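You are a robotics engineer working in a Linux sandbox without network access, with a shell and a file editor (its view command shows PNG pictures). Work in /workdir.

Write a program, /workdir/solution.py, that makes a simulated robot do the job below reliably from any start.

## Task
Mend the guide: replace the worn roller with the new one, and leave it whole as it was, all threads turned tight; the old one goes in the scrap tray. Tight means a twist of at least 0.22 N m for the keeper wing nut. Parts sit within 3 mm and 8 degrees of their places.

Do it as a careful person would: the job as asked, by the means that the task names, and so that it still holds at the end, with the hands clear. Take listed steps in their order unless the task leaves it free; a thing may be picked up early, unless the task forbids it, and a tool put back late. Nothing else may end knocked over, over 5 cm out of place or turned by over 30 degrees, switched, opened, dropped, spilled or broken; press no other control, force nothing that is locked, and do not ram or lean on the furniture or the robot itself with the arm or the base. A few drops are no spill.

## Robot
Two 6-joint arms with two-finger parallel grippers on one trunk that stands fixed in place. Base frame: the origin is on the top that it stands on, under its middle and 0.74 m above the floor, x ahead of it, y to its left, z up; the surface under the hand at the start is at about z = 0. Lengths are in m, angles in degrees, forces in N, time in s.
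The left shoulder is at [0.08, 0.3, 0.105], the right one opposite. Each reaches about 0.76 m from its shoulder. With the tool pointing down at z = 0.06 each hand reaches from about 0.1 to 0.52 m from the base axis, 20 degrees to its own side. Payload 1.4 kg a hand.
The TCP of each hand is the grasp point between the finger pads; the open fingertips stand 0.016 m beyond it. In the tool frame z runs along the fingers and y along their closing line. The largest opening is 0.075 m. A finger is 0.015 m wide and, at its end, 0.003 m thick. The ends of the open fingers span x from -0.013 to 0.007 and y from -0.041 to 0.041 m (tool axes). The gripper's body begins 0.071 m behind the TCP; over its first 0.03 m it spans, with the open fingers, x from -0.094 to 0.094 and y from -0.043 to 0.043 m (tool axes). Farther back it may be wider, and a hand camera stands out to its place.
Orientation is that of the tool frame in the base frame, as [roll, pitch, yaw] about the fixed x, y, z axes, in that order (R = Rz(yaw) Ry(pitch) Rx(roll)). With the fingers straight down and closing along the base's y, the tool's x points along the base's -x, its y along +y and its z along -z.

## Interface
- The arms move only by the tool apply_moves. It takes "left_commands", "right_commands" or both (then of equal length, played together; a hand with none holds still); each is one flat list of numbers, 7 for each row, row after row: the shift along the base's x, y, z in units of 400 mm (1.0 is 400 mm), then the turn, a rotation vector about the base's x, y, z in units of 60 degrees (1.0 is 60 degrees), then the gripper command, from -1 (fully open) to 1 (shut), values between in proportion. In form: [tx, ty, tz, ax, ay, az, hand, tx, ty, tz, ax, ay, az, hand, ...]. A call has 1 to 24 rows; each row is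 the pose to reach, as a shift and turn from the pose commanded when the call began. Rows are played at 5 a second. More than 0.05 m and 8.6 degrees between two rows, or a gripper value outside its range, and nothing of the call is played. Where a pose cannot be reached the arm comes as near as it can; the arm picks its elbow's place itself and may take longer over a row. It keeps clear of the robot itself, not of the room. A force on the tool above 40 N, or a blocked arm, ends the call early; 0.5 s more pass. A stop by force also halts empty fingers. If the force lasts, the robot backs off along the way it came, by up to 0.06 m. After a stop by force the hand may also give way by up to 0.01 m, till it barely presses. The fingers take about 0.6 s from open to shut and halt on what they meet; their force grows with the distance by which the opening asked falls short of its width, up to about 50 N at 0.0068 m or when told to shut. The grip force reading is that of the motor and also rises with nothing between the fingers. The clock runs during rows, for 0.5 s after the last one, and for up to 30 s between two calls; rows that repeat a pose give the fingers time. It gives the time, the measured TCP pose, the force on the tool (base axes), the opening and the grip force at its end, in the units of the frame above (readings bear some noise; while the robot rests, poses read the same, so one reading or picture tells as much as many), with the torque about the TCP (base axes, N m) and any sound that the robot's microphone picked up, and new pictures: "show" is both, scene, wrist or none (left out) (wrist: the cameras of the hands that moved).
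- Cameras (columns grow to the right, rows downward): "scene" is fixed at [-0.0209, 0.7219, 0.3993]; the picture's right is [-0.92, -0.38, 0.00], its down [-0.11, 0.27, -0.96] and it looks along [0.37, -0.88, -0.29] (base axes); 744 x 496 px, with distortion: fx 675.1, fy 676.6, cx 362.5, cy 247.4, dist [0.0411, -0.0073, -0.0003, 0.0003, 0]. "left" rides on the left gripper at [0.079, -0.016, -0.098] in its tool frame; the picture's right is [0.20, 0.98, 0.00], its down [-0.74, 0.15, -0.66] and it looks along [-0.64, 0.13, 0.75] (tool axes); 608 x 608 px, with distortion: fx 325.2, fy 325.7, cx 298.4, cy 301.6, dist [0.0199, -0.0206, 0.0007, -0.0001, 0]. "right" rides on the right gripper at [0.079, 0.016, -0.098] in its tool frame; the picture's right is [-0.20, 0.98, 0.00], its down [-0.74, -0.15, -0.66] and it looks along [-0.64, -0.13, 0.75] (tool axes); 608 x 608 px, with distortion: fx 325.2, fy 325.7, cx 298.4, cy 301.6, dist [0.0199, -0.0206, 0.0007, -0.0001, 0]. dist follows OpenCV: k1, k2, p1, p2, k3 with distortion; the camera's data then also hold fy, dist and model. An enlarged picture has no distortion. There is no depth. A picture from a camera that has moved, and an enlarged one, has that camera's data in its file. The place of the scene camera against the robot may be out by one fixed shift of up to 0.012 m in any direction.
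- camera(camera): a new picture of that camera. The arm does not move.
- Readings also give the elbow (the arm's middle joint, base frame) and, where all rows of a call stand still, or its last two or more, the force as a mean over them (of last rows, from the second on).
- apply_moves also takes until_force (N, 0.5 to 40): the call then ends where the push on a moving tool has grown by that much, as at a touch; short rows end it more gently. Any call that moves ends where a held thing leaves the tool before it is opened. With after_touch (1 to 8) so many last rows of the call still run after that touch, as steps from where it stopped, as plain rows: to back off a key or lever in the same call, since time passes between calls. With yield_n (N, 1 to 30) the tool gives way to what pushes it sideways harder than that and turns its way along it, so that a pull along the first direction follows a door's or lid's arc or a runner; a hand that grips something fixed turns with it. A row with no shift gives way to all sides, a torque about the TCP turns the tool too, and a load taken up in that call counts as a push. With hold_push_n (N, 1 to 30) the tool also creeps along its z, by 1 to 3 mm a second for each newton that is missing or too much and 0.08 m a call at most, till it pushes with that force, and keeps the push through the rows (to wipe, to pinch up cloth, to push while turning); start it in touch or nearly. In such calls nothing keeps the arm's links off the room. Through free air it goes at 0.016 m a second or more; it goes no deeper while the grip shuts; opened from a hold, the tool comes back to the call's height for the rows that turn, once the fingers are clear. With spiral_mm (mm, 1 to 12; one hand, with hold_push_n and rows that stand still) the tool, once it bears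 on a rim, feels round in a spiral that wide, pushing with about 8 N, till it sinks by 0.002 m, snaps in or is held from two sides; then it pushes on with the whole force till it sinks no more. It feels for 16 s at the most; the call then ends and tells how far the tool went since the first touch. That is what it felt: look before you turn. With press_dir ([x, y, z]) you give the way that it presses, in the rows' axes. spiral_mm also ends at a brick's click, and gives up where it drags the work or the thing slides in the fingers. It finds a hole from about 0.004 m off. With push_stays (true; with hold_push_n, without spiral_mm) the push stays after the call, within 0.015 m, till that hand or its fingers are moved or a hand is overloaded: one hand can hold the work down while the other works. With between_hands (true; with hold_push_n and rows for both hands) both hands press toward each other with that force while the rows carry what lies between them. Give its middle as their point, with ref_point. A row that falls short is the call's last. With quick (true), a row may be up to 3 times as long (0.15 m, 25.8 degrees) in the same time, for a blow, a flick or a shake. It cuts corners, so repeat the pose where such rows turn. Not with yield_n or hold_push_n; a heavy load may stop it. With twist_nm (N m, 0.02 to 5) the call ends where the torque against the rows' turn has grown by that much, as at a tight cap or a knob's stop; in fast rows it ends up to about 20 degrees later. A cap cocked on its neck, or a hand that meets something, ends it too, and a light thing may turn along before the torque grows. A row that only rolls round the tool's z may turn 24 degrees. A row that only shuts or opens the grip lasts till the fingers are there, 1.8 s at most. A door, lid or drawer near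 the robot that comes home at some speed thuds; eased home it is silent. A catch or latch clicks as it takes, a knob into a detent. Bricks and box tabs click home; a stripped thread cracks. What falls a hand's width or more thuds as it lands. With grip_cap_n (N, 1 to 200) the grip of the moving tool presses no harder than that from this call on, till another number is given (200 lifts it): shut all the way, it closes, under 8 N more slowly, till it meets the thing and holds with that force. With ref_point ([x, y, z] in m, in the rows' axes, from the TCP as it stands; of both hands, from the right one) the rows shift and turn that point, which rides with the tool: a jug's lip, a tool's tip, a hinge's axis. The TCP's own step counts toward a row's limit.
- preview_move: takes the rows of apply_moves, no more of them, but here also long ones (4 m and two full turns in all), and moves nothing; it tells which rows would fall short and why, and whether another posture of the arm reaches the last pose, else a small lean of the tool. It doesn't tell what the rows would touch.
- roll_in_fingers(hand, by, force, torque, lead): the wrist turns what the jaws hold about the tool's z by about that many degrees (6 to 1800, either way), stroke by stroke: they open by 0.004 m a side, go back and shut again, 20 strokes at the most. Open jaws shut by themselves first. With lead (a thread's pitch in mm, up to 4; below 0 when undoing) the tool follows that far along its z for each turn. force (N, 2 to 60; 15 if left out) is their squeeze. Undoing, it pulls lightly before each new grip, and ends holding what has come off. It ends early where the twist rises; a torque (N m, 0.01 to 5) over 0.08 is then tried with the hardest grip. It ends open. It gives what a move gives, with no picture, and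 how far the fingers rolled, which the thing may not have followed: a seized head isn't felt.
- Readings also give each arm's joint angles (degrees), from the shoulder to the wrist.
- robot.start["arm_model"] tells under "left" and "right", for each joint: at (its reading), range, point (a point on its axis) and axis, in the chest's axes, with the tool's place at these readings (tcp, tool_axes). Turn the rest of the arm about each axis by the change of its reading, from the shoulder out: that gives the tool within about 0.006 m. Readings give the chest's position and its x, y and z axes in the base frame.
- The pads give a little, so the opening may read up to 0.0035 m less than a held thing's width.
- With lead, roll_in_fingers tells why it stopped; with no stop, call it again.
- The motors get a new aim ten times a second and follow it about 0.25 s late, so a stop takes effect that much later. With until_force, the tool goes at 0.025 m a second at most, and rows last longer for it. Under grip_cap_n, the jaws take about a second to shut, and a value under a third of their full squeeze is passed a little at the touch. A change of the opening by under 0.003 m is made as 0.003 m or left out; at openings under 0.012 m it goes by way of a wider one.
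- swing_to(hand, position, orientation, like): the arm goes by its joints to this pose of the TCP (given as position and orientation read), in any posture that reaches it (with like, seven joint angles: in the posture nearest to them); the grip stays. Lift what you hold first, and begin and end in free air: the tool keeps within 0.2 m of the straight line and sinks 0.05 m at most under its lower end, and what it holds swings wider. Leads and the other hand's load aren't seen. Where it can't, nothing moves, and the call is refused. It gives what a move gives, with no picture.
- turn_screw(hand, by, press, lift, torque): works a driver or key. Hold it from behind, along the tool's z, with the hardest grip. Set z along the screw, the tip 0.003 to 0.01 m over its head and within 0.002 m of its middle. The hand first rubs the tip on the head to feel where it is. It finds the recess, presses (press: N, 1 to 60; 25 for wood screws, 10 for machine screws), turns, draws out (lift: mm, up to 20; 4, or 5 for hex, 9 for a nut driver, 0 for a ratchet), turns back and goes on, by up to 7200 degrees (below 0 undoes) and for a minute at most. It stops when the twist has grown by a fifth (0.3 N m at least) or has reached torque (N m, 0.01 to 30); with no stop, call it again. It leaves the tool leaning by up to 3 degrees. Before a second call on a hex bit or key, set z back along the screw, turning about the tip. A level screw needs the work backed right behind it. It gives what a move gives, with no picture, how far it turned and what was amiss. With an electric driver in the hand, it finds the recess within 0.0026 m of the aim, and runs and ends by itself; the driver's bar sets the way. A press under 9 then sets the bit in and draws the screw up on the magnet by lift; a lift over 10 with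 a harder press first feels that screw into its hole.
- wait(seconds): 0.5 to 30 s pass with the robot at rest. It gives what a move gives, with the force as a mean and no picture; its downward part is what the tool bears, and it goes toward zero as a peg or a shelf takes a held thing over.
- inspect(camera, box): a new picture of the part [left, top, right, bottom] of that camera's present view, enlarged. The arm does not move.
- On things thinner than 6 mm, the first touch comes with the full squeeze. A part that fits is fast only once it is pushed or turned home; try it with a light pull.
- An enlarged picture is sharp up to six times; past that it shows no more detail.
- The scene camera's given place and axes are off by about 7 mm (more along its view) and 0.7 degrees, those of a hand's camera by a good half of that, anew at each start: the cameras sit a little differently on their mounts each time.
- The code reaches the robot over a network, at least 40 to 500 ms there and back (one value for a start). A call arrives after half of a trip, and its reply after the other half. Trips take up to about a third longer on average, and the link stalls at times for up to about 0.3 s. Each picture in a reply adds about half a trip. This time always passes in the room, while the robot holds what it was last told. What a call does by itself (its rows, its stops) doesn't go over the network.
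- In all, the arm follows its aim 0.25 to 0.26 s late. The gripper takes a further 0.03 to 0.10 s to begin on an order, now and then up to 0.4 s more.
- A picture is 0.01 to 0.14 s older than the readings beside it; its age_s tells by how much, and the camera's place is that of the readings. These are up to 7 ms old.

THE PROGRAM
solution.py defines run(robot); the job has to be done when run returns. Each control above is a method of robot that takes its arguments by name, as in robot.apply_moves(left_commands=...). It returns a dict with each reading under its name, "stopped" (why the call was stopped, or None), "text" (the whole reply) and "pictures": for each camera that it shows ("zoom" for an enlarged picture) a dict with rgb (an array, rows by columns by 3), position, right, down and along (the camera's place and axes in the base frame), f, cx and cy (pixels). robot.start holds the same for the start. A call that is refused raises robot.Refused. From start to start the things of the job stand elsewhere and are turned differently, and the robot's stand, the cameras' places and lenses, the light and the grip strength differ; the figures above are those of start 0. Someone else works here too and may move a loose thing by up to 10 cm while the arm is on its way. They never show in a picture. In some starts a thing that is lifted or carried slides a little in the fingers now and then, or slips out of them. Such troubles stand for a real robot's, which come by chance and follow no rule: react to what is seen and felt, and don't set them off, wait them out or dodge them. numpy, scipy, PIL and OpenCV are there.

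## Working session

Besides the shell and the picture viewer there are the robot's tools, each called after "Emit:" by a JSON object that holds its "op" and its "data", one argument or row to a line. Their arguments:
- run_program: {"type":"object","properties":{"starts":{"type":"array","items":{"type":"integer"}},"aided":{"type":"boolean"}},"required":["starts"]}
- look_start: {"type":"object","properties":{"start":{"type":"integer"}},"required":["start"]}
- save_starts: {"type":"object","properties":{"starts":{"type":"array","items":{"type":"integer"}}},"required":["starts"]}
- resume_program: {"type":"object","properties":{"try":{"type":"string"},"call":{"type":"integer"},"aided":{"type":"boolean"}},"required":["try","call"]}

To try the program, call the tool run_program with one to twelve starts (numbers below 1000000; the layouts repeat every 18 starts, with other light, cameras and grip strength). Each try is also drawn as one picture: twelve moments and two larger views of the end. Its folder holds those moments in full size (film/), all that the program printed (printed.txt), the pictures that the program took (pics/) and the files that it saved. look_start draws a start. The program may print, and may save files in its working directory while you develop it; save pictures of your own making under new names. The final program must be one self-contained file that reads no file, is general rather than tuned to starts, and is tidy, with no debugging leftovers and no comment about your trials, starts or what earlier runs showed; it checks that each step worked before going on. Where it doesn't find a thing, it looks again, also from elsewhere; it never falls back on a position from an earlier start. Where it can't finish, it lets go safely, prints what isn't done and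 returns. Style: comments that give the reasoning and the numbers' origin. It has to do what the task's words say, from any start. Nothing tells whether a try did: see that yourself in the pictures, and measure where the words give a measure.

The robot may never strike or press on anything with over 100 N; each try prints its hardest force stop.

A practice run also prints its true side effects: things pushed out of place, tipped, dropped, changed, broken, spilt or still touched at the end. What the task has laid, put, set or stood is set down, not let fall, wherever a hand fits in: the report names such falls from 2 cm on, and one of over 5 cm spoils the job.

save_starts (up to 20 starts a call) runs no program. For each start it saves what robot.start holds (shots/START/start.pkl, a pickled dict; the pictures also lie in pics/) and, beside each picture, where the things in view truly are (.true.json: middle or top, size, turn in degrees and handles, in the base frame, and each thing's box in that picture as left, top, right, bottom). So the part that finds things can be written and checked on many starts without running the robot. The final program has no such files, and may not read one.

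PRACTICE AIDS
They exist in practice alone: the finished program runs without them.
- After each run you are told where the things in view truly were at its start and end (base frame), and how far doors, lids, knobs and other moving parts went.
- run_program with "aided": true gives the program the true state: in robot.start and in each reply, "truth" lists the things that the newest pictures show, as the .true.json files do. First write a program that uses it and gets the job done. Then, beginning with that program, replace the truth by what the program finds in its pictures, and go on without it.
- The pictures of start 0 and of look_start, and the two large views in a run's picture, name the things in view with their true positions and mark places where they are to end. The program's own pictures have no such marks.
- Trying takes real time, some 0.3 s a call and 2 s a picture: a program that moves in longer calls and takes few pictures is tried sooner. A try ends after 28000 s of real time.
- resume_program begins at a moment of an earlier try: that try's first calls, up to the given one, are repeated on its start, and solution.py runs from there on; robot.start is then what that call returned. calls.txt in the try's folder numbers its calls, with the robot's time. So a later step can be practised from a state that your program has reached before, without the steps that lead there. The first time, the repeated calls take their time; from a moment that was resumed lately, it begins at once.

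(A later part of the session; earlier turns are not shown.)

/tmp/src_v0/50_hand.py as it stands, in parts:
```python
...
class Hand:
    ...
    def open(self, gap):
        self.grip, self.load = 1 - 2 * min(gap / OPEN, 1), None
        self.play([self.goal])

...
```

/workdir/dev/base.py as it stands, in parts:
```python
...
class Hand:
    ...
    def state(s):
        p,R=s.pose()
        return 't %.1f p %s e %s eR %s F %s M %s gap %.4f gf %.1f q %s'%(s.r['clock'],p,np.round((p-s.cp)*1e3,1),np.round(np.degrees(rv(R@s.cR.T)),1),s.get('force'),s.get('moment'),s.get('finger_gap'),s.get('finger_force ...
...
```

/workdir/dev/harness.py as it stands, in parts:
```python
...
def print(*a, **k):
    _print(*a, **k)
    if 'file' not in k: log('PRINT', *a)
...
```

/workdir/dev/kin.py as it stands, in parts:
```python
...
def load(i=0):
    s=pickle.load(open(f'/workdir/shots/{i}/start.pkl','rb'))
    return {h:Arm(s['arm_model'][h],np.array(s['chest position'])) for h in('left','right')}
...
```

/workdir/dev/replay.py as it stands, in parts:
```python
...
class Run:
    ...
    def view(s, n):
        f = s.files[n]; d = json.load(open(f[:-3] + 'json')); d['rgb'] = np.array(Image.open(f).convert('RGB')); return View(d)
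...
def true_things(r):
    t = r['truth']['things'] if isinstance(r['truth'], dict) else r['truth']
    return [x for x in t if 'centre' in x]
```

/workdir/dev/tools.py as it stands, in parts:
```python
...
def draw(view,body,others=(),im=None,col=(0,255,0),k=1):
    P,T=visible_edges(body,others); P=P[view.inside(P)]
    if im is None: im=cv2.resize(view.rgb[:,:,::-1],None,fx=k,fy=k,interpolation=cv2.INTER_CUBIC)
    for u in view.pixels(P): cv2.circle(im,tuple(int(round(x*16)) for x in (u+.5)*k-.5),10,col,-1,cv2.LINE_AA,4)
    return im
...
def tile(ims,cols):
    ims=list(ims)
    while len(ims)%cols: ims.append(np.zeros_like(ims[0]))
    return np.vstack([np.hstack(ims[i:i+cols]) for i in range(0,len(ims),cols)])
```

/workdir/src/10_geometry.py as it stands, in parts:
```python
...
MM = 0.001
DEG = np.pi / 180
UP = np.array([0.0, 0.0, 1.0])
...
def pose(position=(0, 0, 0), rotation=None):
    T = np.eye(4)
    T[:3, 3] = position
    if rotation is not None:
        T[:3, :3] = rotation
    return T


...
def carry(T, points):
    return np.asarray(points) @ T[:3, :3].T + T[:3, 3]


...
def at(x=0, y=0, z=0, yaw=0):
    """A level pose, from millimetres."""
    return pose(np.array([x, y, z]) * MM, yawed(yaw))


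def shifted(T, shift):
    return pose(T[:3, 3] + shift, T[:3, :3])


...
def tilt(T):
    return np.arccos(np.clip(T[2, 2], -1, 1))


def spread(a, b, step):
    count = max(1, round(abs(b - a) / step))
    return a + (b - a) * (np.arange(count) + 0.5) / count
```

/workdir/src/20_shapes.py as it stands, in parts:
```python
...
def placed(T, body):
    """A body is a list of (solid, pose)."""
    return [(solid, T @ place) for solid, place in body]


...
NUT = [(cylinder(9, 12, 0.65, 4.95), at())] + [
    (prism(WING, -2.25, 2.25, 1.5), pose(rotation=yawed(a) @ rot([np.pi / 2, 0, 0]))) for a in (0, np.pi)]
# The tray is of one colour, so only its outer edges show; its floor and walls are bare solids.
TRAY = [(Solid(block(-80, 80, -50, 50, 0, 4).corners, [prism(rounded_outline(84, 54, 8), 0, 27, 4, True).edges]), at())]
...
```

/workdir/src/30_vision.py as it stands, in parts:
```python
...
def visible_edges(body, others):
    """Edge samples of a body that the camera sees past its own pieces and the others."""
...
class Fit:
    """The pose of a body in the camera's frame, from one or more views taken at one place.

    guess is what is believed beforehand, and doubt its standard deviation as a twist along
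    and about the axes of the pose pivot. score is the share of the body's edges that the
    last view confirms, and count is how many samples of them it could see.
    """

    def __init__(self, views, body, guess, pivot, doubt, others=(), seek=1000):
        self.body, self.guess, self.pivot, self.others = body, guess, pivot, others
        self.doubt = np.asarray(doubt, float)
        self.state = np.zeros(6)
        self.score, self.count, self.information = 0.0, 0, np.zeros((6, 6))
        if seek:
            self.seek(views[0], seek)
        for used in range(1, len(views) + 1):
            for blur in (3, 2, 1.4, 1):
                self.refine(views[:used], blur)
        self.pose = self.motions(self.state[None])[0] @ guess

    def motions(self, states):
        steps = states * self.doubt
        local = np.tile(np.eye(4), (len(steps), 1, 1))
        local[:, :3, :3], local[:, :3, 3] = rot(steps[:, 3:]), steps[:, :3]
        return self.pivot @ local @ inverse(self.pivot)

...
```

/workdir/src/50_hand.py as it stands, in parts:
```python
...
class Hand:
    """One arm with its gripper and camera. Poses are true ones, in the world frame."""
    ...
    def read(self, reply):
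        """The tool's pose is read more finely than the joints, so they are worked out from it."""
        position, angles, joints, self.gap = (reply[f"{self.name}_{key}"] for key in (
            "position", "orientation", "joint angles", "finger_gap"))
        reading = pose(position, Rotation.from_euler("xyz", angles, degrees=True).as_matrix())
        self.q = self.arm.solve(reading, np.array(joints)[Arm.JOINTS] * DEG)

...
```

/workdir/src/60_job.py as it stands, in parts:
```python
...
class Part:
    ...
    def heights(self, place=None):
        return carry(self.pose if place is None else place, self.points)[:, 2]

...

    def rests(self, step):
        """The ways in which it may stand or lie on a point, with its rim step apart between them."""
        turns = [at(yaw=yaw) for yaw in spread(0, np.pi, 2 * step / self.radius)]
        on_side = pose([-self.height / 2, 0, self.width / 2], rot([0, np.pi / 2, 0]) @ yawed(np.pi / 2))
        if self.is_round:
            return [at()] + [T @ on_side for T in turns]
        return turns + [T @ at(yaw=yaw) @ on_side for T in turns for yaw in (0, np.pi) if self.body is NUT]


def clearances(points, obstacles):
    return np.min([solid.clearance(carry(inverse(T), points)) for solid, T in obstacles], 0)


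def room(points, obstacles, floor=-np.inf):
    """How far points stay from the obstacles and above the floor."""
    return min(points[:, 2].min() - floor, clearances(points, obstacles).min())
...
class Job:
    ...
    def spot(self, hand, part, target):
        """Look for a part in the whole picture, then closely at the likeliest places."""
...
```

```bash
cd /workdir && cat dev/build.sh dev/harness.py dev/mock.py dev/replay.py dev/p1.py dev/p2.py; cat /tmp/t2.py; ls runs; df -h /workdir | tail -1
```

```text
#!/bin/bash
# build.sh [experiment.py]: src + hooks + experiment -> solution.py
cd /workdir
if [ -z "$1" ]; then cat src/*.py > solution.py; else cat src/*.py dev/hooks.py "$@" > solution.py; fi
python3 -m py_compile solution.py

import os, sys, traceback
STARTNO = int(os.getcwd().split('start')[-1].split('_')[0]) if 'start' in os.getcwd() else -1
DEPTH = [0]
NAMES = {id(NUT): 'keeper wing nut', id(COLLAR): 'spacer collar', id(PLATE): 'keeper plate', id(WASHER): 'bronze washer', id(ROLLER): 'roller', id(TRAY): 'scrap tray'}
def L(*a): log('  ' * DEPTH[0] + ' '.join(map(str, a)))
def mm(v): return '[%s]' % ' '.join('%.1f' % x for x in np.asarray(v) / MM)
def truth_of(body, place):
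    R = SPY[0]
    if not R.truth or id(body) not in NAMES or JOB[0].new.home is None: return ''
    t = R.truth['things'] if isinstance(R.truth, dict) else R.truth
    b = [x for x in t if x['name'] == 'guide bracket']
    if b: W = pose([*b[0]['centre'][:2], 0], yawed((b[0]['yaw'] + 90) * DEG)) @ at(-5); ORIGIN[0] = inverse(W)
    c = [x for x in t if NAMES[id(body)] in x['name'] and 'centre' in x]
    if not c or ORIGIN[0] is None: return 'truth -'
    h = {id(NUT): 11, id(ROLLER): 22, id(TRAY): 14}.get(id(body), 4) * MM
    mid = carry(place, UP * h)
    x = min(c, key=lambda x: np.linalg.norm(carry(ORIGIN[0], x['centre']) - mid))
    return 'true mid %s yaw %.0f tilt %.0f err %s' % (mm(carry(ORIGIN[0], x['centre'])), x['yaw'], x['tilt'], mm(mid - carry(ORIGIN[0], x['centre'])))
SPY, JOB, ORIGIN = [None], [None], [None]
def wrapped(cls, name, before=None, after=None):
    f = getattr(cls, name)
    def g(s, *a, **k):
        if before: before(s, *a, **k)
        DEPTH[0] += bool(before)
        try: r = f(s, *a, **k)
        finally: DEPTH[0] -= bool(before)
        if after: after(s, r, *a, **k)
        return r
    setattr(cls, name, g)
def brief(x):
    return x.name if hasattr(x, 'name') else ps(x) if getattr(x, 'shape', 0) == (4, 4) else mm(x) if isinstance(x, np.ndarray) else '%.3g' % x if isinstance(x, float) else str(x)[:20]
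for n_ in 'survey search take lift set_down let_go pass_over thread_on pass_ledge approach comes_off recover wake withdraw spot turn_up tighten start_thread verify give_up'.split():
    if hasattr(Job, n_):
        wrapped(Job, n_, lambda s, *a, n_=n_, **k: L(n_.upper(), '#%d t%.0f' % (SPY[0].n, SPY[0].moved['clock']), *map(brief, a)),
                (lambda s, r, *a, n_=n_, **k: L('->', r)) if n_ in ('pass_ledge', 'comes_off', 'spot') else None)
def fit_done(s, fit, views, body, place, doubt, others=(), pivot=None):
    name = NAMES.get(id(body), 'guide').split()[-1]; p = pose(pivot) if pivot is not None else place
    L('fit', name, '#%d %.2f n%d' % (SPY[0].n, fit.score, fit.count), 'moved', tw(twist(p, fit.place @ inverse(place) @ p)), *([ps(fit.place), truth_of(body, fit.place)] if name != 'guide' else []))
    FITS[0] += 1
    overlay('o%03d_%s_%d' % (SPY[0].n, name, FITS[0]), views[-1], [placed(fit.pose, body)], fit.others)
    RECORD.append(dict(n=SPY[0].n, name=name, camera=s.camera(), in_camera=s.in_camera, gap=s.gap, guess=place, place=fit.place, score=fit.score, doubt=doubt, hand=s.name,
                       parts=[(p.pose, p.mounted, p.lost) for p in JOB[0].parts], truth=SPY[0].truth))
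FITS, RECORD = [0], []
wrapped(Hand, 'fit', None, fit_done)
def moved(tag):
    def after(s, r, T, *a, **k):
        T = T[-1] if isinstance(T, list) else T
        d = twist(T, s.tool()); d[:3] = s.miss(T)
        L(tag, 'tip', mm(carry(s.tool(), TIP)), 'miss', tw(d), SPY[0].feel(s.name), *(['sag', np.round(s.sag / DEG, 1)] if tag == 'settle' else []))
    return after
_shake = Hand.shake
def shake(s, poses, *a, **k):
    r = _shake(s, poses, *a, **k); caller = sys._getframe(1).f_code.co_name
    moved(caller)(s, r, poses); return r
Hand.shake = shake
_play = Hand.play
def play(s, path=(), gap=None, **o):
    r = _play(s, path, gap, **o); caller = sys._getframe(1).f_code.co_name
    if caller != 'shake':
        d = twist(s.tool(s.goal), s.tool()); L(caller, 'rows', len(path), 'yaw %.1f' % (facing(s.tool(), 0) / DEG), 'lag', tw(d), SPY[0].feel(s.name), o or '')
    return r
Hand.play = play
wrapped(Hand, 'find_fingers', None, lambda s, r, v: L('fingers', r, tw(twist(np.eye(4), s.mount @ s.in_camera))))
HAND_KEYS = 'q grip sag awake gap goal aim in_camera'.split()
def checkpoint(job, k):
    st = dict(k=k, n=SPY[0].n, start={a: b for a, b in FIRST[0].items()}, active=job.active.name, origin=ORIGIN[0],
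              parts=[{a: b for a, b in p.__dict__.items() if a not in ('body', 'points', 'width', 'hold', 'weight', 'height', 'radius')} for p in job.parts])
    for h in (job.left, job.right):
        st[h.name] = dict({a: getattr(h, a) for a in HAND_KEYS}, load=job.parts.index(h.load) if h.load else None, cal={a: b for a, b in h.calibration.__dict__.items() if a != 'arm'})
    dump('ck%02d' % k, st); dump('record', RECORD)
FIRST = [None]
def begin(robot):
    R = SPY[0] = Spy(robot); k = 0
    if robot.start['clock'] > 0:
        here = robot.start
        import glob
        st = [pickle.load(open(f, 'rb')) for f in open('/workdir/dev/resume.txt').read().split()]
        st = min(st, key=lambda st: abs(Arm(st['start'], 'left').forward(st['left']['q'])[0][:3, 3] - here['left_position']).max() if 'left_position' in here else 0)
        R.start = FIRST[0] = st['start']; R.n = st['n']; k = st['k']; ORIGIN[0] = st['origin']
        job = JOB[0] = Job(R); job.active = getattr(job, st['active'])
        for p, d in zip(job.parts, st['parts']): p.__dict__.update(d)
        for h in (job.left, job.right):
            d = st[h.name]; h.__dict__.update({a: d[a] for a in HAND_KEYS}); h.calibration.__dict__.update(d['cal']); h.load = None if d['load'] is None else job.parts[d['load']]
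    else:
        FIRST[0] = robot.start; job = JOB[0] = Job(R)
    return job, k
_print = print
def print(*a, **k):
    _print(*a, **k)
    if 'file' not in k: log('PRINT', *a)
def play_steps(job, steps, k=0):
    for k, (name, step) in list(enumerate(steps))[k:]:
        DEPTH[0] = 0; log('=== %d %s #%d t%.0f real %.0f' % (k, name, SPY[0].n, SPY[0].moved['clock'], time.time() - T0))
        if not job.attempt(step):
            print('Not done', k, name)
            if hasattr(job, 'give_up'): job.give_up()
            return False
        if 'clock' not in SPY[0].last: job.active.play([job.active.goal])
        checkpoint(job, k + 1)
    log('=== end #%d t%.0f real %.0f' % (SPY[0].n, SPY[0].moved['clock'], time.time() - T0)); return True
T0 = time.time()
def run(robot):
    job, k = begin(robot)
    try: play_steps(job, plan(job) if 'plan' in globals() else job.steps(), k)
    except Exception: log(traceback.format_exc()); raise
    finally: dump('record', RECORD)
# kinematic mock: python3 dev/mock.py START...
import sys, json, time
exec(open('/workdir/dev/tools.py').read())
class Mock:
    class Refused(Exception): pass
    def __init__(s, n):
        s.start = pickle.load(open(f'/workdir/shots/{n}/start.pkl', 'rb'))
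        s.things = {}
        for f in glob.glob(f'/workdir/shots/{n}/pics/*.true.json'):
            for t in json.load(open(f))['things']:
                if 'centre' in t: s.things[t['name'], tuple(t['centre'])] = t
        s.things = list(s.things.values())
        c = s.get('keeper plate')[0]['centre']; s.W = pose([c[0], c[1], 0])
        s.clock = 0; s.calls = 0; s.pics = 0; s.contact = 0; s.low = (1, ''); s.st = {}
        for h in ('left', 'right'):
            a = Arm(s.start, h); s.st[h] = dict(arm=a, q=a.zero, T=a.forward(a.zero)[0], gap=.075)
    def get(s, n): return [t for t in s.things if t['name'] == n]
    def apply_moves(s, left_commands=None, right_commands=None, quick=False, twist_nm=None, **kw):
        h = 'left' if left_commands else 'right'; rows = np.reshape(left_commands or right_commands, (-1, 7)); S = s.st[h]
        assert len(rows) <= 24 and abs(rows[:, 6]).max() <= 1
        T0 = prev = S['T']; H = getattr(s.job, h); stopped = None
        for r in rows:
            T = twisted(T0, r[:6] * np.repeat([.4, 60 * DEG], 3)); d = twist(prev, T); k = 3 if quick else 1
            assert np.linalg.norm(d[:3]) <= .05 * k and np.linalg.norm(d[3:]) <= 8.6 * DEG * k, d
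            prev = T; S['q'] = S['arm'].solve(T, S['q'])
            over = np.maximum(S['q'] - S['arm'].high, S['arm'].low - S['q'])
            if over.max() > 0 or abs(twist(S['arm'].forward(S['q'])[0], T)).max() > 1e-3: print('   LIMIT', h, S['q'] / DEG)
            want = .0375 * (1 - r[6]); tool = H.tool(S['q']); tip = carry(tool, TIP); S['gap'] = want; held = None
            for p in s.job.parts:
                if p.width and want < p.width and (H.load is p or S.get('held') is p or (H.load is None and not p.lost and np.linalg.norm(carry(p.pose, UP * p.hold) - tip) < .004)): S['gap'] = p.width; held = p
            S['held'] = held
            if held: s.contact += .2
            if r[6] == rows[-1, 6] and H.awake and s.job.new.home is not None:
                near = [p for p in s.job.parts if p.width and not p.lost and np.linalg.norm(carry(p.pose, UP * p.hold)[:2] - tip[:2]) < .012]
                pts = carry(tool, hull(S['gap'])); ob = [o for o in s.job.obstacles(held, *near)]
                if near or held: ob = [o for o in ob if np.linalg.norm(o[1][:2, 3] - tip[:2]) > .012]
                c = room(pts, ob)
                if c < s.low[0]: s.low = (c, 'tip %s' % (tip / MM).round())
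        S['T'] = prev; s.clock += .2 * len(rows) + .8; s.calls += 1
        if held: s.contact += .8
        out = dict(stopped='twist' if twist_nm and held.position[2] < SEAT + 1e-4 else None)
        q = S['q'] - (H.pushing(S['q'], H.load.weight) if H.load else 0)
        if held and held.body is NUT and held.mounted and held.position[2] < THREAD_TOP - 1e-5 and not twist_nm:
            q = H.joints([raised(H.tool(q), held.position[2] + held.hold - carry(H.tool(q), TIP)[2])], q)[0]
        T = S['arm'].forward(q)[0]
        out.update({h + '_position': T[:3, 3], h + '_orientation': Rotation.from_matrix(T[:3, :3]).as_euler('xyz', degrees=True), h + '_finger_gap': S['gap'], h + '_moment': [0, 0, 0], h + '_joint angles': np.insert(q, 2, 0) / DEG})
        return out
def one(n):
    R = Mock(n); job = R.job = Job(R); B = inverse(R.W)
    def view(self, points=None): R.pics += 1; return 1
    Hand.view = view; Hand.locate = lambda *a: True; Hand.find_fingers = lambda *a: True; Job.measure = lambda *a: True
    def see_nut(s, nut, doubt): R.pics += 2
    Job.see_nut = see_nut
    def survey(s):
        s.use(s.left); s.lookout(s.left, np.array([.37, .1])); s.left.calibration.base = s.right.calibration.base = B
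        for turn in (-0.5, 0.6, 0): s.travel(s.left, pointing(np.array([-0.03, 0.02, 0.15]), s.left.bearing(np.zeros(2)) + turn, LEAN))
        s.worn.name, s.new.home = 'worn roller', s.worn.home
    Job.survey = survey
    def spot(s, hand, part, target):
        t = R.get('scrap tray')[0] if part is s.tray else min(R.get('new roller'), key=lambda t: t['centre'][2])
        Rm = yawed(t['yaw'] * DEG) if part is s.tray else rot([0, -t['tilt'] * DEG, 0])
        part.pose = B @ pose(t['centre'], Rm) @ pose(-UP * part.height / 2); return True
    Job.spot = spot
    line_ = []
    for name, step in job.steps():
        t0 = R.clock; R.low = (1, '')
        step()
        line_.append('%s:%.0fs/%.0f' % (name.split()[0], R.clock - t0, R.low[0] / MM))
    print(n, 'clock %.0f contact %.0f calls %d pics %d' % (R.clock, R.contact, R.calls, R.pics), 'slants', [round(job.slant_for(x) / DEG) for x in job.nuts], ' '.join(line_), flush=True)
for n in sys.argv[1:]:
    try: one(int(n))
    except Trouble as e: print(n, 'TROUBLE', e)
exec(open('/workdir/dev/tools.py').read())
import json, os
from PIL import Image
class Run:
    def __init__(s, name):
        s.dir = '/workdir/runs/' + name
        calls = [l.split() for l in open(s.dir + '/calls.txt')]
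        ns = [int(c[0]) for c in calls if c[-1] in ('camera', 'inspect')]
        files = [f for f in sorted(glob.glob(s.dir + '/pics/*.png'), key=lambda f: int(os.path.basename(f).split('_')[0])) if not os.path.basename(f).startswith('000')]
        s.files = dict(zip(ns, files)); s.rec = pickle.load(open(s.dir + '/record.pkl', 'rb'))
    def view(s, n):
        f = s.files[n]; d = json.load(open(f[:-3] + 'json')); d['rgb'] = np.array(Image.open(f).convert('RGB')); return View(d)
def handshape(r): return placed(r['in_camera'], fingers(r['gap']) + [(PALM, np.eye(4))])
def true_things(r):
    t = r['truth']['things'] if isinstance(r['truth'], dict) else r['truth']
    return [x for x in t if 'centre' in x]
def plan(job):
    S = job.steps(); nut = job.nuts[STARTNO % 2]; col = job.collars[STARTNO % 2]
    def torque_test():
        h = job.left; slant = job.slant_for(nut); ahead = h.bearing(nut.position)
        job.approach(nut, slant); yaw = job.ready(nut, 1, slant); job.turn(nut, yaw, ahead + 92 * DEG, slant)
        yaw = job.ready(nut, 1, slant); job.turn(nut, yaw, ahead, slant)
        for k in range(3):
            yaw = job.ready(nut, -1, slant)
            if not job.turn(nut, yaw, ahead - 92 * DEG, slant, 4 * DEG, nut.width if STARTNO == 4 else 2.2 * MM, twist_nm=0.1): break
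        for tq in (0.15, 0.22, 0.3, 0.4, 0.6, 0.8, 1.1, 1.5):
            r = job.left.robot.wait(seconds=0.5); L('wait', r['left_moment'])
            yaw = job.ready(nut, -1, slant)
            job.turn(nut, yaw, max(yaw - 50 * DEG, ahead - 105 * DEG), slant, 2 * DEG, nut.width, twist_nm=tq)
        yaw = job.ready(nut, -1, slant)
        h.slide(raised(h.tool(), 30 * MM), 7 * MM, gap=40 * MM)
    if STARTNO in (4, 5): return [S[0], ('torque', torque_test)]
    return [S[0], ('unscrew', partial(job.unscrew, nut)), ('collar off', partial(job.lay_aside, col)), ('collar on', partial(job.put_on, col)), ('fasten', partial(job.fasten, nut)), S[-1]]
def plan(job):
    S = job.steps()
    def find():
        for part in (job.new, job.tray): job.search(part)
    def over():
        job.pass_over(job.new, job.right)
    def left():
        job.take(job.left, job.new)
        job.set_down(job.left, job.free_spot(job.new, [job.left], np.array([-0.02, 0.2])))
    def back():
        job.worn = job.new; job.take(job.left, job.new); job.scrap()
    return [S[0], ('find', find), ('over', over), ('left', left), ('back', back), S[-1]]
exec(open('/workdir/dev/replay.py').read())
import time
start=pickle.load(open('/workdir/shots/1/start.pkl','rb'))
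class Rb: pass
rb=Rb(); rb.start=start
ims=[]
for name,idx,kind in (('012_start1',1,'nut'),('012_start11',1,'nut'),('014_start1',11,'roller')):
    R=Run(name); job=Job(rb); job.grey=70; seen=[]
    job.new.home=job.worn.home
    part=job.parts[idx]
    for r in R.rec:
        if r['name']==kind and r['n'] not in seen and r['parts'][idx][2] and 'zoom' not in R.files[r['n']] and r['n']>60 and len(seen)<3:
            seen.append(r['n']); v=R.view(r['n'])
            for p,(P,m,l) in zip(job.parts,r['parts']): p.pose,p.mounted,p.lost=P,m,l
            h=getattr(job,r['hand']); h.camera=lambda r=r:r['camera']; h.in_camera=r['in_camera']; h.gap=r['gap']; h.view=lambda *a,v=v:v; h.locate=lambda *a:True
            fits=[]; f0=Hand.fit
            def fit(*a,h=h,**k): f=f0(h,*a,**k); fits.append(f); return f
            h.fit=fit; job.check=lambda *a:True
            c=r['camera']; tgt=(c[:3,3]+c[:3,2]*(0.01-c[2,3])/min(c[2,2],-.5))[:2]*.5+c[:2,3]*.5
            t=time.time(); ok=job.spot(h,part,tgt)
            print(name,r['n'],ok,'%.1fs'%(time.time()-t),[('%.2f'%f.score,(carry(f.place,UP*part.height/2)/MM).round().astype(int).tolist(),round(tilt(f.place)/DEG)) for f in sorted(fits,key=lambda f:-f.score)[:4]])
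            im=None
            for f,col in zip(sorted(fits,key=lambda f:-f.score)[:3],[(0,255,0),(255,0,255),(0,255,255)]): im=draw(v,placed(f.pose,part.body),f.others,im,col)
            ims.append(im)
cv2.imwrite('/tmp/m.png',cv2.resize(tile(ims,3),None,fx=.8,fy=.8,interpolation=cv2.INTER_AREA))
002_start6
003_start11
004_start6
005_start1
005_start10
005_start6
006_start15
007_start1
008_start15
009_start0
010_start0
010_start1
011_start0
011_start1
011_start2
011_start3
011_start4
011_start5
011_start6
011_start7
011_start8
011_start9
012_start0
012_start1
012_start11
012_start13
012_start4
012_start5
013_start1
013_start10
013_start11
013_start12
013_start17
013_start3
013_start8
014_start0
014_start1
014_start10
014_start12
014_start14
014_start17
014_start2
014_start3
014_start6
014_start7
014_start8
014_start9
/dev/vda        252G  3.2G   79G   4% /
```

```bash
cd /workdir && cat dev/hooks.py dev/tools.py; cat runs/014_start1/log.txt | head -60 | cut -c1-220
```

```text
# ---- dev only
import pickle, time
LOG = open('log.txt', 'w'); TIMES = open('times.txt', 'w')
np.set_printoptions(precision=1, suppress=True, linewidth=200)
def log(*a):
    print(*a, file=LOG, flush=True)
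def dump(name, obj):
    pickle.dump(obj, open(name + '.pkl', 'wb'))
def tw(v):
    return '[%s | %s]' % (' '.join('%.1f' % x for x in v[:3] / MM), ' '.join('%.1f' % x for x in v[3:] / DEG))
def ps(T):
    return '(%s yaw %.1f tilt %.1f)' % (' '.join('%.1f' % x for x in T[:3, 3] / MM), heading(T) / DEG, tilt(T) / DEG)
class Spy:
    def __init__(s, robot):
        s.r = robot; s.Refused = robot.Refused; s.start = robot.start; s.last = robot.start; s.n = 0; s.truth = robot.start.get('truth')
        s.moved = robot.start
    def __getattr__(s, k):
        f = getattr(s.r, k)
        def g(**kw):
            t0 = time.time(); r = f(**kw); s.n += 1; s.last = r
            print(s.n, k, '%.1f %.2f' % (t0 % 10000, time.time() - t0), r.get('clock'), file=TIMES, flush=True)
            if r.get('truth'): s.truth = r['truth']
            if 'clock' in r: s.moved = r
            extra = [l for l in r['text'].split('\n') if l.strip() and not l.startswith(('left_', 'right_', 'clock', 'chest')) and 'joints allow' not in l and k not in ('camera', 'inspect')]
            if extra or r['stopped']: log('   ! call', s.n, r['stopped'], extra)
            return r
        return g
    def things(s, name):
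        t = s.truth['things'] if isinstance(s.truth, dict) else s.truth
        return [x for x in t if x['name'] == name]
    def feel(s, h='left'):
        r = s.moved
        return '#%d t %.0f F %s M %s gap %.1f gf %.0f' % (s.n, r['clock'], r[h + '_force'], r[h + '_moment'], r[h + '_finger_gap'] * 1e3, r[h + '_finger_force'])
def overlay(name, view, bodies, others=()):
    im = np.ascontiguousarray(view.rgb[:, :, ::-1])
    for body, col in zip(bodies, [(0, 255, 0), (255, 0, 255), (255, 255, 0), (0, 0, 255)]):
        P, T = visible_edges(body, others); P = P[view.inside(P)]
        for u in view.pixels(P): cv2.circle(im, tuple(int(round(x * 16)) for x in u), 8, col, -1, cv2.LINE_AA, 4)
    cv2.imwrite(name + '.jpg', im)
import sys,glob,pickle
for f in sorted(glob.glob('/workdir/src/*.py')): exec(compile(open(f).read(),f,'exec'))
np.set_printoptions(precision=2,suppress=True,linewidth=170)
def draw(view,body,others=(),im=None,col=(0,255,0),k=1):
    P,T=visible_edges(body,others); P=P[view.inside(P)]
    if im is None: im=cv2.resize(view.rgb[:,:,::-1],None,fx=k,fy=k,interpolation=cv2.INTER_CUBIC)
    for u in view.pixels(P): cv2.circle(im,tuple(int(round(x*16)) for x in (u+.5)*k-.5),10,col,-1,cv2.LINE_AA,4)
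    return im
def campose(pic): return pose(pic['position'],Rotation.from_matrix(np.c_[pic['right'],pic['down'],pic['along']]).as_matrix())
def tile(ims,cols):
    ims=list(ims)
    while len(ims)%cols: ims.append(np.zeros_like(ims[0]))
    return np.vstack([np.hstack(ims[i:i+cols]) for i in range(0,len(ims),cols)])
=== 0 find the guide #0 t0 real 0
SURVEY #0 t0
  WAKE #0 t0 left
    wake tip [339.2 299.0 163.9] miss [-0.9 -0.8 -1.1 | 0.0 0.2 -0.1] #1 t 5 F [0.5, 0.1, -0.8] M [0.02, 0.0, -0.01] gap 74.9 gf 0
    fingers True [0.9 0.4 -1.0 | 0.2 -0.2 -0.2]
  settle tip [286.1 154.5 164.9] miss [0.1 0.3 -0.1 | 0.2 0.1 0.0] #3 t 11 F [1.1, -1.3, 0.4] M [0.04, 0.03, -0.01] gap 74.9 gf 0 sag [0. 0. 0. 0. 0. 0.]
  fit guide #4 0.42 n1332 moved [-1.3 -1.5 2.4 | -1.2 -0.3 -4.4]
  fit guide #4 0.40 n1454 moved [0.1 -3.2 0.4 | -0.5 0.2 -2.7]
  fit guide #4 0.42 n1255 moved [6.5 -9.0 -1.1 | -2.2 -0.6 -3.5]
  fit guide #4 0.47 n1251 moved [-7.9 4.6 -3.3 | -0.3 -1.6 -1.6]
  fit guide #4 0.60 n1051 moved [4.2 -1.9 3.9 | -2.3 -1.0 7.2]
  fit guide #4 0.67 n930 moved [1.1 1.1 6.3 | -2.0 -0.8 8.4]
  fit guide #4 0.68 n931 moved [-0.7 2.3 5.5 | -2.0 -1.2 -0.4]
  settle tip [-29.8 21.4 149.2] miss [0.2 1.4 -0.8 | 0.2 -0.1 0.1] #5 t 21 F [1.1, -2.2, 0.4] M [0.03, -0.01, 0.03] gap 74.9 gf 0 sag [-0. -0.  0. -0. -0. -0.]
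  fit guide #6 0.72 n1167 moved [0.6 1.8 2.9 | 0.1 -0.5 1.0]
  settle tip [-30.4 20.7 148.0] miss [-0.4 0.7 -2.0 | 0.3 0.1 -0.2] #7 t 28 F [-0.4, -0.7, -0.3] M [-0.01, 0.03, -0.01] gap 74.9 gf 0 sag [ 0.  -0.  -0.  -0.  -0.1  0. ]
  fit guide #8 0.73 n1228 moved [-0.7 0.8 0.2 | -0.2 0.5 0.6]
  settle tip [-30.7 20.6 149.3] miss [-0.7 0.6 -0.7 | 0.1 -0.0 0.1] #9 t 34 F [-0.8, 1.3, 0.1] M [0.0, -0.04, 0.02] gap 74.9 gf 0 sag [ 0.  -0.  -0.1  0.  -0.1  0.1]
  fit guide #10 0.74 n1208 moved [0.1 0.6 -0.1 | 0.0 0.1 0.3]
play_steps rows 1 yaw -39.0 lag [-0.6 0.7 -0.6 | 0.1 0.0 0.1] #11 t 36 F [-1.5, -0.6, -0.7] M [-0.01, -0.02, 0.01] gap 74.9 gf 0 
=== 1 find #11 t36 real 58
SEARCH #11 t36 new roller
  WITHDRAW #11 t36
    settle tip [-52.5 276.7 167.7] miss [0.4 1.4 0.5 | -0.1 -0.2 0.1] #12 t 42 F [-0.5, -0.2, -0.3] M [0.03, 0.0, 0.0] gap 74.9 gf 0 sag [ 0.   0.  -0.2  0.1 -0.1  0. ]
  WAKE #12 t42 right
    wake tip [-43.0 -312.5 164.4] miss [-0.7 0.1 -0.6 | -0.0 0.2 -0.1] #13 t 47 F [0.8, 0.6, 0.6] M [0.01, -0.03, 0.0] gap 74.9 gf 0
    fingers True [2.2 -0.6 -5.0 | 0.1 -0.5 0.2]
  settle tip [-118.2 -112.7 163.7] miss [1.4 -0.9 -1.3 | -0.1 0.1 -0.1] #15 t 54 F [-0.5, 1.6, 0.2] M [-0.01, -0.01, -0.02] gap 74.9 gf 0 sag [0. 0. 0. 0. 0. 0.]
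  fit guide #16 0.74 n1398 moved [-11.7 16.8 -10.1 | -1.0 2.4 5.4]
  settle tip [-113.9 -38.2 163.8] miss [-0.3 -1.1 -1.2 | -0.2 -0.1 0.1] #17 t 60 F [-1.0, -0.8, -1.4] M [-0.02, 0.0, -0.04] gap 74.9 gf 0 sag [ 0.1 -0.  -0.   0.   0.   0. ]
  fit guide #18 0.76 n1294 moved [3.2 -1.5 1.0 | 0.4 0.3 0.4]
  search rows 0 yaw 50.2 lag [-0.2 -0.9 -0.9 | -0.2 -0.2 -0.0] #19 t 62 F [-1.1, -1.1, -1.5] M [-0.02, -0.01, 0.01] gap 74.9 gf 0 
  settle tip [-122.1 -238.3 165.3] miss [1.0 -1.7 0.3 | -0.2 -0.1 -0.2] #20 t 67 F [-0.5, 0.1, -0.5] M [-0.04, 0.02, -0.04] gap 74.9 gf 0 sag [ 0.1  0.  -0.1  0.1 -0.   0.1]
  SPOT #20 t67 right new roller [-30.0 -200.0]
    fit roller #21 0.64 n188 moved [4.0 3.1 3.7 | -3.4 21.8 -0.1] (159.1 -113.5 13.7 yaw -0.8 tilt 22.1) true mid [0.0 -44.0 52.0] yaw -90 tilt 0 err [167.2 -68.2 -17.9]
    fit roller #21 0.54 n167 moved [9.1 4.7 3.9 | -5.4 7.9 0.1] (154.9 -56.5 13.9 yaw -0.2 tilt 9.6) true mid [0.0 -44.0 52.0] yaw -90 tilt 0 err [157.9 -10.4 -16.4]
    fit roller #21 0.53 n189 moved [-1.4 2.4 5.0 | 0.2 20.0 -2.5] (158.2 -132.6 15.0 yaw -2.6 tilt 20.0) true mid [0.0 -44.0 52.0] yaw -90 tilt 0 err [165.7 -88.9 -16.3]
    fit roller #21 0.27 n185 moved [6.7 1.3 5.9 | 3.7 15.6 0.0] (37.0 -249.3 15.9 yaw 0.5 tilt 16.1) true mid [-155.0 -225.0 32.0] yaw 125 tilt 0 err [197.9 -25.7 5.0]
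    fit roller #21 0.56 n188 moved [-1.0 2.2 2.7 | -5.0 13.8 0.0] (154.1 -77.5 12.7 yaw -0.6 tilt 14.6) true mid [0.0 -44.0 52.0] yaw -90 tilt 0 err [159.3 -31.6 -18.0]
    fit roller #21 0.53 n140 moved [8.0 -7.6 0.5 | 6.3 19.9 -1.1] (172.3 -59.5 10.5 yaw 0.1 tilt 20.9) true mid [0.0 -44.0 52.0] yaw -90 tilt 0 err [179.8 -17.9 -20.9]
    fit roller #22 0.43 n139 moved [2.9 4.2 -2.5 | 1.7 5.3 -3.6] (161.9 -109.4 11.2 yaw -3.7 tilt 27.2) true mid [0.0 -44.0 52.0] yaw -90 tilt 0 err [172.0 -65.2 -21.2]
    fit roller #23 0.38 n140 moved [3.5 -2.0 1.2 | 3.6 9.6 -6.0] (157.6 -79.5 13.9 yaw -5.6 tilt 23.6) true mid [0.0 -44.0 52.0] yaw -90 tilt 0 err [166.4 -35.6 -17.9]
    fit roller #24 0.27 n188 moved [-3.4 -1.0 -2.0 | 5.3 5.3 -4.8] (151.5 -57.5 11.8 yaw -4.0 tilt 13.4) true mid [0.0 -44.0 52.0] yaw -90 tilt 0 err [156.6 -13.7 -18.7]
  -> False
  search rows 0 yaw 21.2 lag [1.2 -1.6 0.5 | -0.2 -0.1 -0.2] #25 t 74 F [-0.8, 0.3, -1.0] M [0.01, -0.04, -0.01] gap 74.9 gf 0 
  settle tip [-65.6 -245.8 165.4] miss [0.8 0.8 0.4 | -0.1 -0.1 0.2] #26 t 78 F [-0.1, 0.8, -1.0] M [-0.01, 0.01, 0.0] gap 74.9 gf 0 sag [ 0.1  0.  -0.1  0.1 -0.1  0.1]
  SPOT #26 t78 right new roller [30.0 -220.0]
    fit roller #27 0.63 n140 moved [0.3 8.3 5.3 | -3.7 26.2 0.2] (155.3 -114.5 15.3 yaw -0.8 tilt 26.4) true mid [0.0 -44.0 52.0] yaw -90 tilt 0 err [165.0 -69.1 -17.0]
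    fit roller #27 0.60 n167 moved [-9.3 -3.6 1.2 | -4.3 13.8 0.0] (219.6 -94.0 11.2 yaw -0.5 tilt 14.4) true mid [0.0 -44.0 52.0] yaw -90 tilt 0 err [224.8 -48.4 -19.5]
    fit roller #27 0.50 n154 moved [-4.8 0.0 5.9 | -5.4 15.8 0.2] (256.5 -76.5 15.9 yaw -0.6 tilt 16.7) true mid [0.0 -44.0 52.0] yaw -90 tilt 0 err [262.4 -30.5 -15.0]
    fit roller #27 0.50 n169 moved [-6.4 2.1 -3.1 | 0.9 12.2 -0.0] (185.5 -106.8 6.9 yaw 0.1 tilt 12.2) true mid [0.0 -44.0 52.0] yaw -90 tilt 0 err [190.2 -63.2 -23.6]
    fit roller #27 0.57 n143 moved [-4.7 2.1 3.5 | -1.5 20.2 0.2] (164.2 -111.4 13.5 yaw -0.1 tilt 20.2) true mid [0.0 -44.0 52.0] yaw -90 tilt 0 err [171.8 -66.8 -17.9]
    fit roller #27 0.56 n165 moved [-6.0 17.7 4.2 | 0.7 20.6 0.0] (162.9 -114.2 14.2 yaw 0.2 tilt 20.6) true mid [0.0 -44.0 52.0] yaw -90 tilt 0 err [170.6 -70.5 -17.2]
    fit roller #28 0.42 n97 moved [0.9 2.9 -1.0 | 1.1 3.3 -3.0] (156.2 -111.6 14.2 yaw -3.3 tilt 29.6) true mid [0.0 -44.0 52.0] yaw -90 tilt 0 err [167.1 -67.1 -18.7]
    fit roller #29 0.42 n180 moved [-8.6 -2.1 1.1 | 2.1 9.6 -4.2] (211.0 -96.1 12.3 yaw -4.2 tilt 23.6) true mid [0.0 -44.0 52.0] yaw -90 tilt 0 err [219.8 -51.8 -19.6]
    fit roller #30 0.43 n101 moved [-2.2 1.1 -1.2 | 0.7 6.4 -1.6] (162.0 -110.3 12.2 yaw -1.4 tilt 26.6) true mid [0.0 -44.0 52.0] yaw -90 tilt 0 err [171.8 -66.2 -20.1]
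  -> False
  search rows 0 yaw 15.6 lag [0.9 0.7 0.6 | -0.1 -0.1 0.1] #31 t 85 F [-0.4, -0.5, 0.5] M [0.01, -0.01, 0.03] gap 74.9 gf 0 
  settle tip [-161.9 -235.3 165.6] miss [1.8 1.0 0.6 | 1.1 -2.5 0.2] #32 t 89 F [0.3, -0.4, 0.1] M [-0.01, -0.02, 0.03] gap 74.9 gf 0 sag [ 0.1 -0.  -0.1  0.1 -0.1  0.1]
  SPOT #32 t89 right new roller [-130.0 -220.0]
```

View /workdir/start0/pics/000_scene.png

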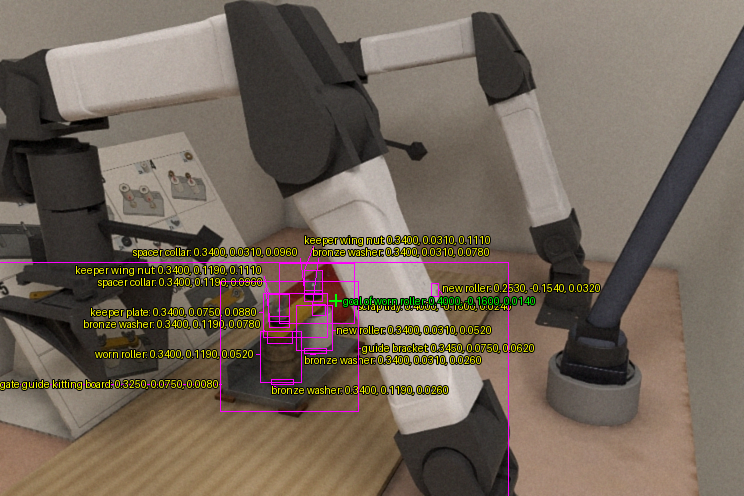

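```bash
cd /workdir && python3 - <<'EOF'
import re
p='src/60_job.py'; s=open(p).read()
old=s[s.index("    def rests(self, step):"):s.index("def clearances(")]
new='''    def rests(self, step):
        """The ways in which it may stand or lie on a point, with its rim step apart between them."""
        places = []
        for down in [-UP] + (NUT_SIDES if self.body is NUT else [(0, 1, 0)] * self.is_round):
            T = pose(rotation=Rotation.align_vectors([-UP], [down])[0].as_matrix())
            T = shifted(T, -np.r_[carry(T, UP * self.height / 2)[:2], self.heights(T).min()])
            if self.is_round and not tilt(T):
                places.append(T)
            else:
                whole = 2 * np.pi if self.body is NUT and tilt(T) else np.pi
                places += [at(yaw=yaw) @ T for yaw in spread(0, whole, 2 * step / self.radius)]
        return places


'''
s=s.replace(old,new); open(p,'w').write(s)
p='src/20_shapes.py'; s=open(p).read()
s=s.replace('''# The tray is of one''','''# What points down when a nut has fallen over: it lies on its hub and one wing, or on its hub's rim and both.
NUT_SIDES = [(0.34, 0.94, 0), (-0.34, 0.94, 0), (0, 0.83, 0.56)]
# The tray is of one''')
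open(p,'w').write(s)
p='src/30_vision.py'; s=open(p).read()
s=s.replace('''        self.pose = self.motions(self.state[None])[0] @ guess
''','''        self.pose = self.motions(self.state[None])[0] @ guess
        self.seen = self.count / max(1, len(visible_edges(placed(self.pose, body), ())[0]))
''').replace('''score is the share of the body's edges that the
    last view confirms, and count is how many samples of them it could see.''','''seen is the share of the body's edges that nothing
    else hides in the last view, and score the share of those that the view confirms.''')
open(p,'w').write(s)
EOF
cat > /tmp/t2.py <<'EOF'
exec(open('/workdir/dev/replay.py').read())
import time
start=pickle.load(open('/workdir/shots/1/start.pkl','rb'))
class Rb: pass
rb=Rb(); rb.start=start
ims=[]
for name,idx,kind in (('012_start1',1,'nut'),('012_start11',1,'nut'),('014_start1',11,'roller')):
    R=Run(name); job=Job(rb); job.grey=70; seen=[]
    job.new.home=job.worn.home
    part=job.parts[idx]
    for r in R.rec:
        if r['name']==kind and r['n'] not in seen and r['parts'][idx][2] and 'zoom' not in R.files[r['n']] and r['n']>60 and len(seen)<4:
            seen.append(r['n']); v=R.view(r['n'])
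            for p,(P,m,l) in zip(job.parts,r['parts']): p.pose,p.mounted,p.lost=P,m,l
            h=getattr(job,r['hand']); h.camera=lambda r=r:r['camera']; h.in_camera=r['in_camera']; h.gap=r['gap']; h.view=lambda *a,v=v:v; h.locate=lambda *a:True
            fits=[]; f0=Hand.fit
            def fit(*a,h=h,**k): f=f0(h,*a,**k); fits.append(f); return f
            h.fit=fit; job.check=lambda *a:True
            c=r['camera']; tgt=(c[:3,3]+c[:3,2]*(0.01-c[2,3])/min(c[2,2],-.5))[:2]*.5+c[:2,3]*.5
            t=time.time(); ok=job.spot(h,part,tgt)
            tt=[x for x in true_things(r) if kind in x['name']]
            print(name,r['n'],ok,'%.1fs'%(time.time()-t),[('%.2f/%.2f'%(f.score,f.seen),(carry(f.place,UP*part.height/2)/MM).round().astype(int).tolist(),round(tilt(f.place)/DEG)) for f in sorted(fits,key=lambda f:-f.score*min(1,f.seen/.7))[:4]],[(round(x['centre'][2]*1e3),round(x['tilt'])) for x in tt])
            im=None
            for f,col in zip(sorted(fits,key=lambda f:-f.score*min(1,f.seen/.7))[:3],[(0,255,0),(255,0,255),(0,255,255)]): im=draw(v,placed(f.pose,part.body),f.others,im,col)
            ims.append(im)
cv2.imwrite('/tmp/m.png',cv2.resize(tile(ims,4),None,fx=.8,fy=.8,interpolation=cv2.INTER_AREA))
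EOF
python3 /tmp/t2.py
```

```text
012_start1 151 True 7.3s [('0.76/1.13', [-13, -139, 17], 128), ('0.56/0.94', [-5, -41, 106], 13), ('0.56/0.68', [109, -147, 17], 95), ('0.42/1.00', [1, -217, 21], 8)] [(111, 0), (18, 126)]
012_start1 157 True 5.9s [('0.74/1.11', [-13, -137, 18], 128), ('0.65/1.01', [82, -210, 18], 129), ('0.50/0.90', [51, -182, 17], 125), ('0.47/1.00', [24, -181, 17], 129)] [(111, 0), (18, 126)]
012_start1 163 True 8.9s [('0.79/0.88', [-14, -145, 18], 123), ('0.67/1.00', [-16, -143, 21], 76), ('0.61/0.87', [-8, -45, 107], 16), ('0.60/0.91', [-8, -39, 108], 117)] [(111, 0), (18, 126)]
012_start1 175 True 7.0s [('0.77/1.00', [-15, -140, 18], 126), ('0.79/0.54', [128, -108, 22], 92), ('0.58/0.99', [37, -103, 17], 125), ('0.56/1.01', [-9, -138, 15], 86)] [(111, 0), (18, 126)]
012_start11 144 True 6.2s [('0.70/0.99', [-30, -66, 31], 126), ('0.53/1.18', [-36, -75, 27], 123), ('0.48/0.89', [-5, -42, 105], 15), ('0.49/0.58', [109, -127, 20], 131)] [(111, 0), (30, 126)]
012_start11 150 True 6.0s [('0.70/1.22', [-31, -66, 30], 123), ('0.53/1.00', [-37, -71, 30], 128), ('0.50/1.04', [-36, -60, 29], 75), ('0.54/0.63', [-5, -42, 105], 2)] [(111, 0), (30, 126)]
012_start11 156 True 8.9s [('0.68/0.99', [-31, -66, 31], 132), ('0.61/0.99', [-30, -51, 29], 123), ('0.57/1.01', [-10, -35, 101], 93), ('0.56/0.81', [1, -42, 108], 11)] [(111, 0), (30, 126)]
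012_start11 167 True 6.9s [('0.79/0.97', [-32, -76, 30], 126), ('0.61/0.95', [-3, -60, 94], 129), ('0.57/1.01', [37, -109, 17], 130), ('0.52/0.85', [-3, -56, 101], 17)] [(111, 0), (30, 126)]
014_start1 165 True 2.6s [('0.79/1.00', [-147, -257, 34], 90), ('0.64/1.03', [17, -313, 35], 102), ('0.80/0.54', [-9, -147, 34], 72), ('0.60/1.00', [-146, -257, 31], 94)] [(33, 90), (52, 0), (52, 0)]
014_start1 169 True 2.6s [('0.80/0.98', [-146, -257, 34], 90), ('0.61/1.00', [-145, -257, 31], 98), ('0.54/1.00', [-27, -151, 40], 76), ('0.48/0.72', [16, -83, 44], 115)] [(33, 90), (52, 0), (52, 0)]
014_start1 172 False 2.3s [('0.50/0.88', [33, -72, 44], 90), ('0.49/0.97', [139, -138, 41], 75), ('0.44/0.99', [4, -258, 37], 78), ('0.44/0.72', [55, -109, 34], 85)] [(33, 90), (52, 0), (52, 0)]
014_start1 178 False 2.1s [('0.68/0.47', [-70, -270, 32], 77), ('0.44/0.64', [46, -419, 35], 79), ('0.63/0.43', [15, -258, 31], 75), ('0.35/0.77', [14, -407, 33], 113)] [(33, 90), (52, 0), (52, 0)]
```

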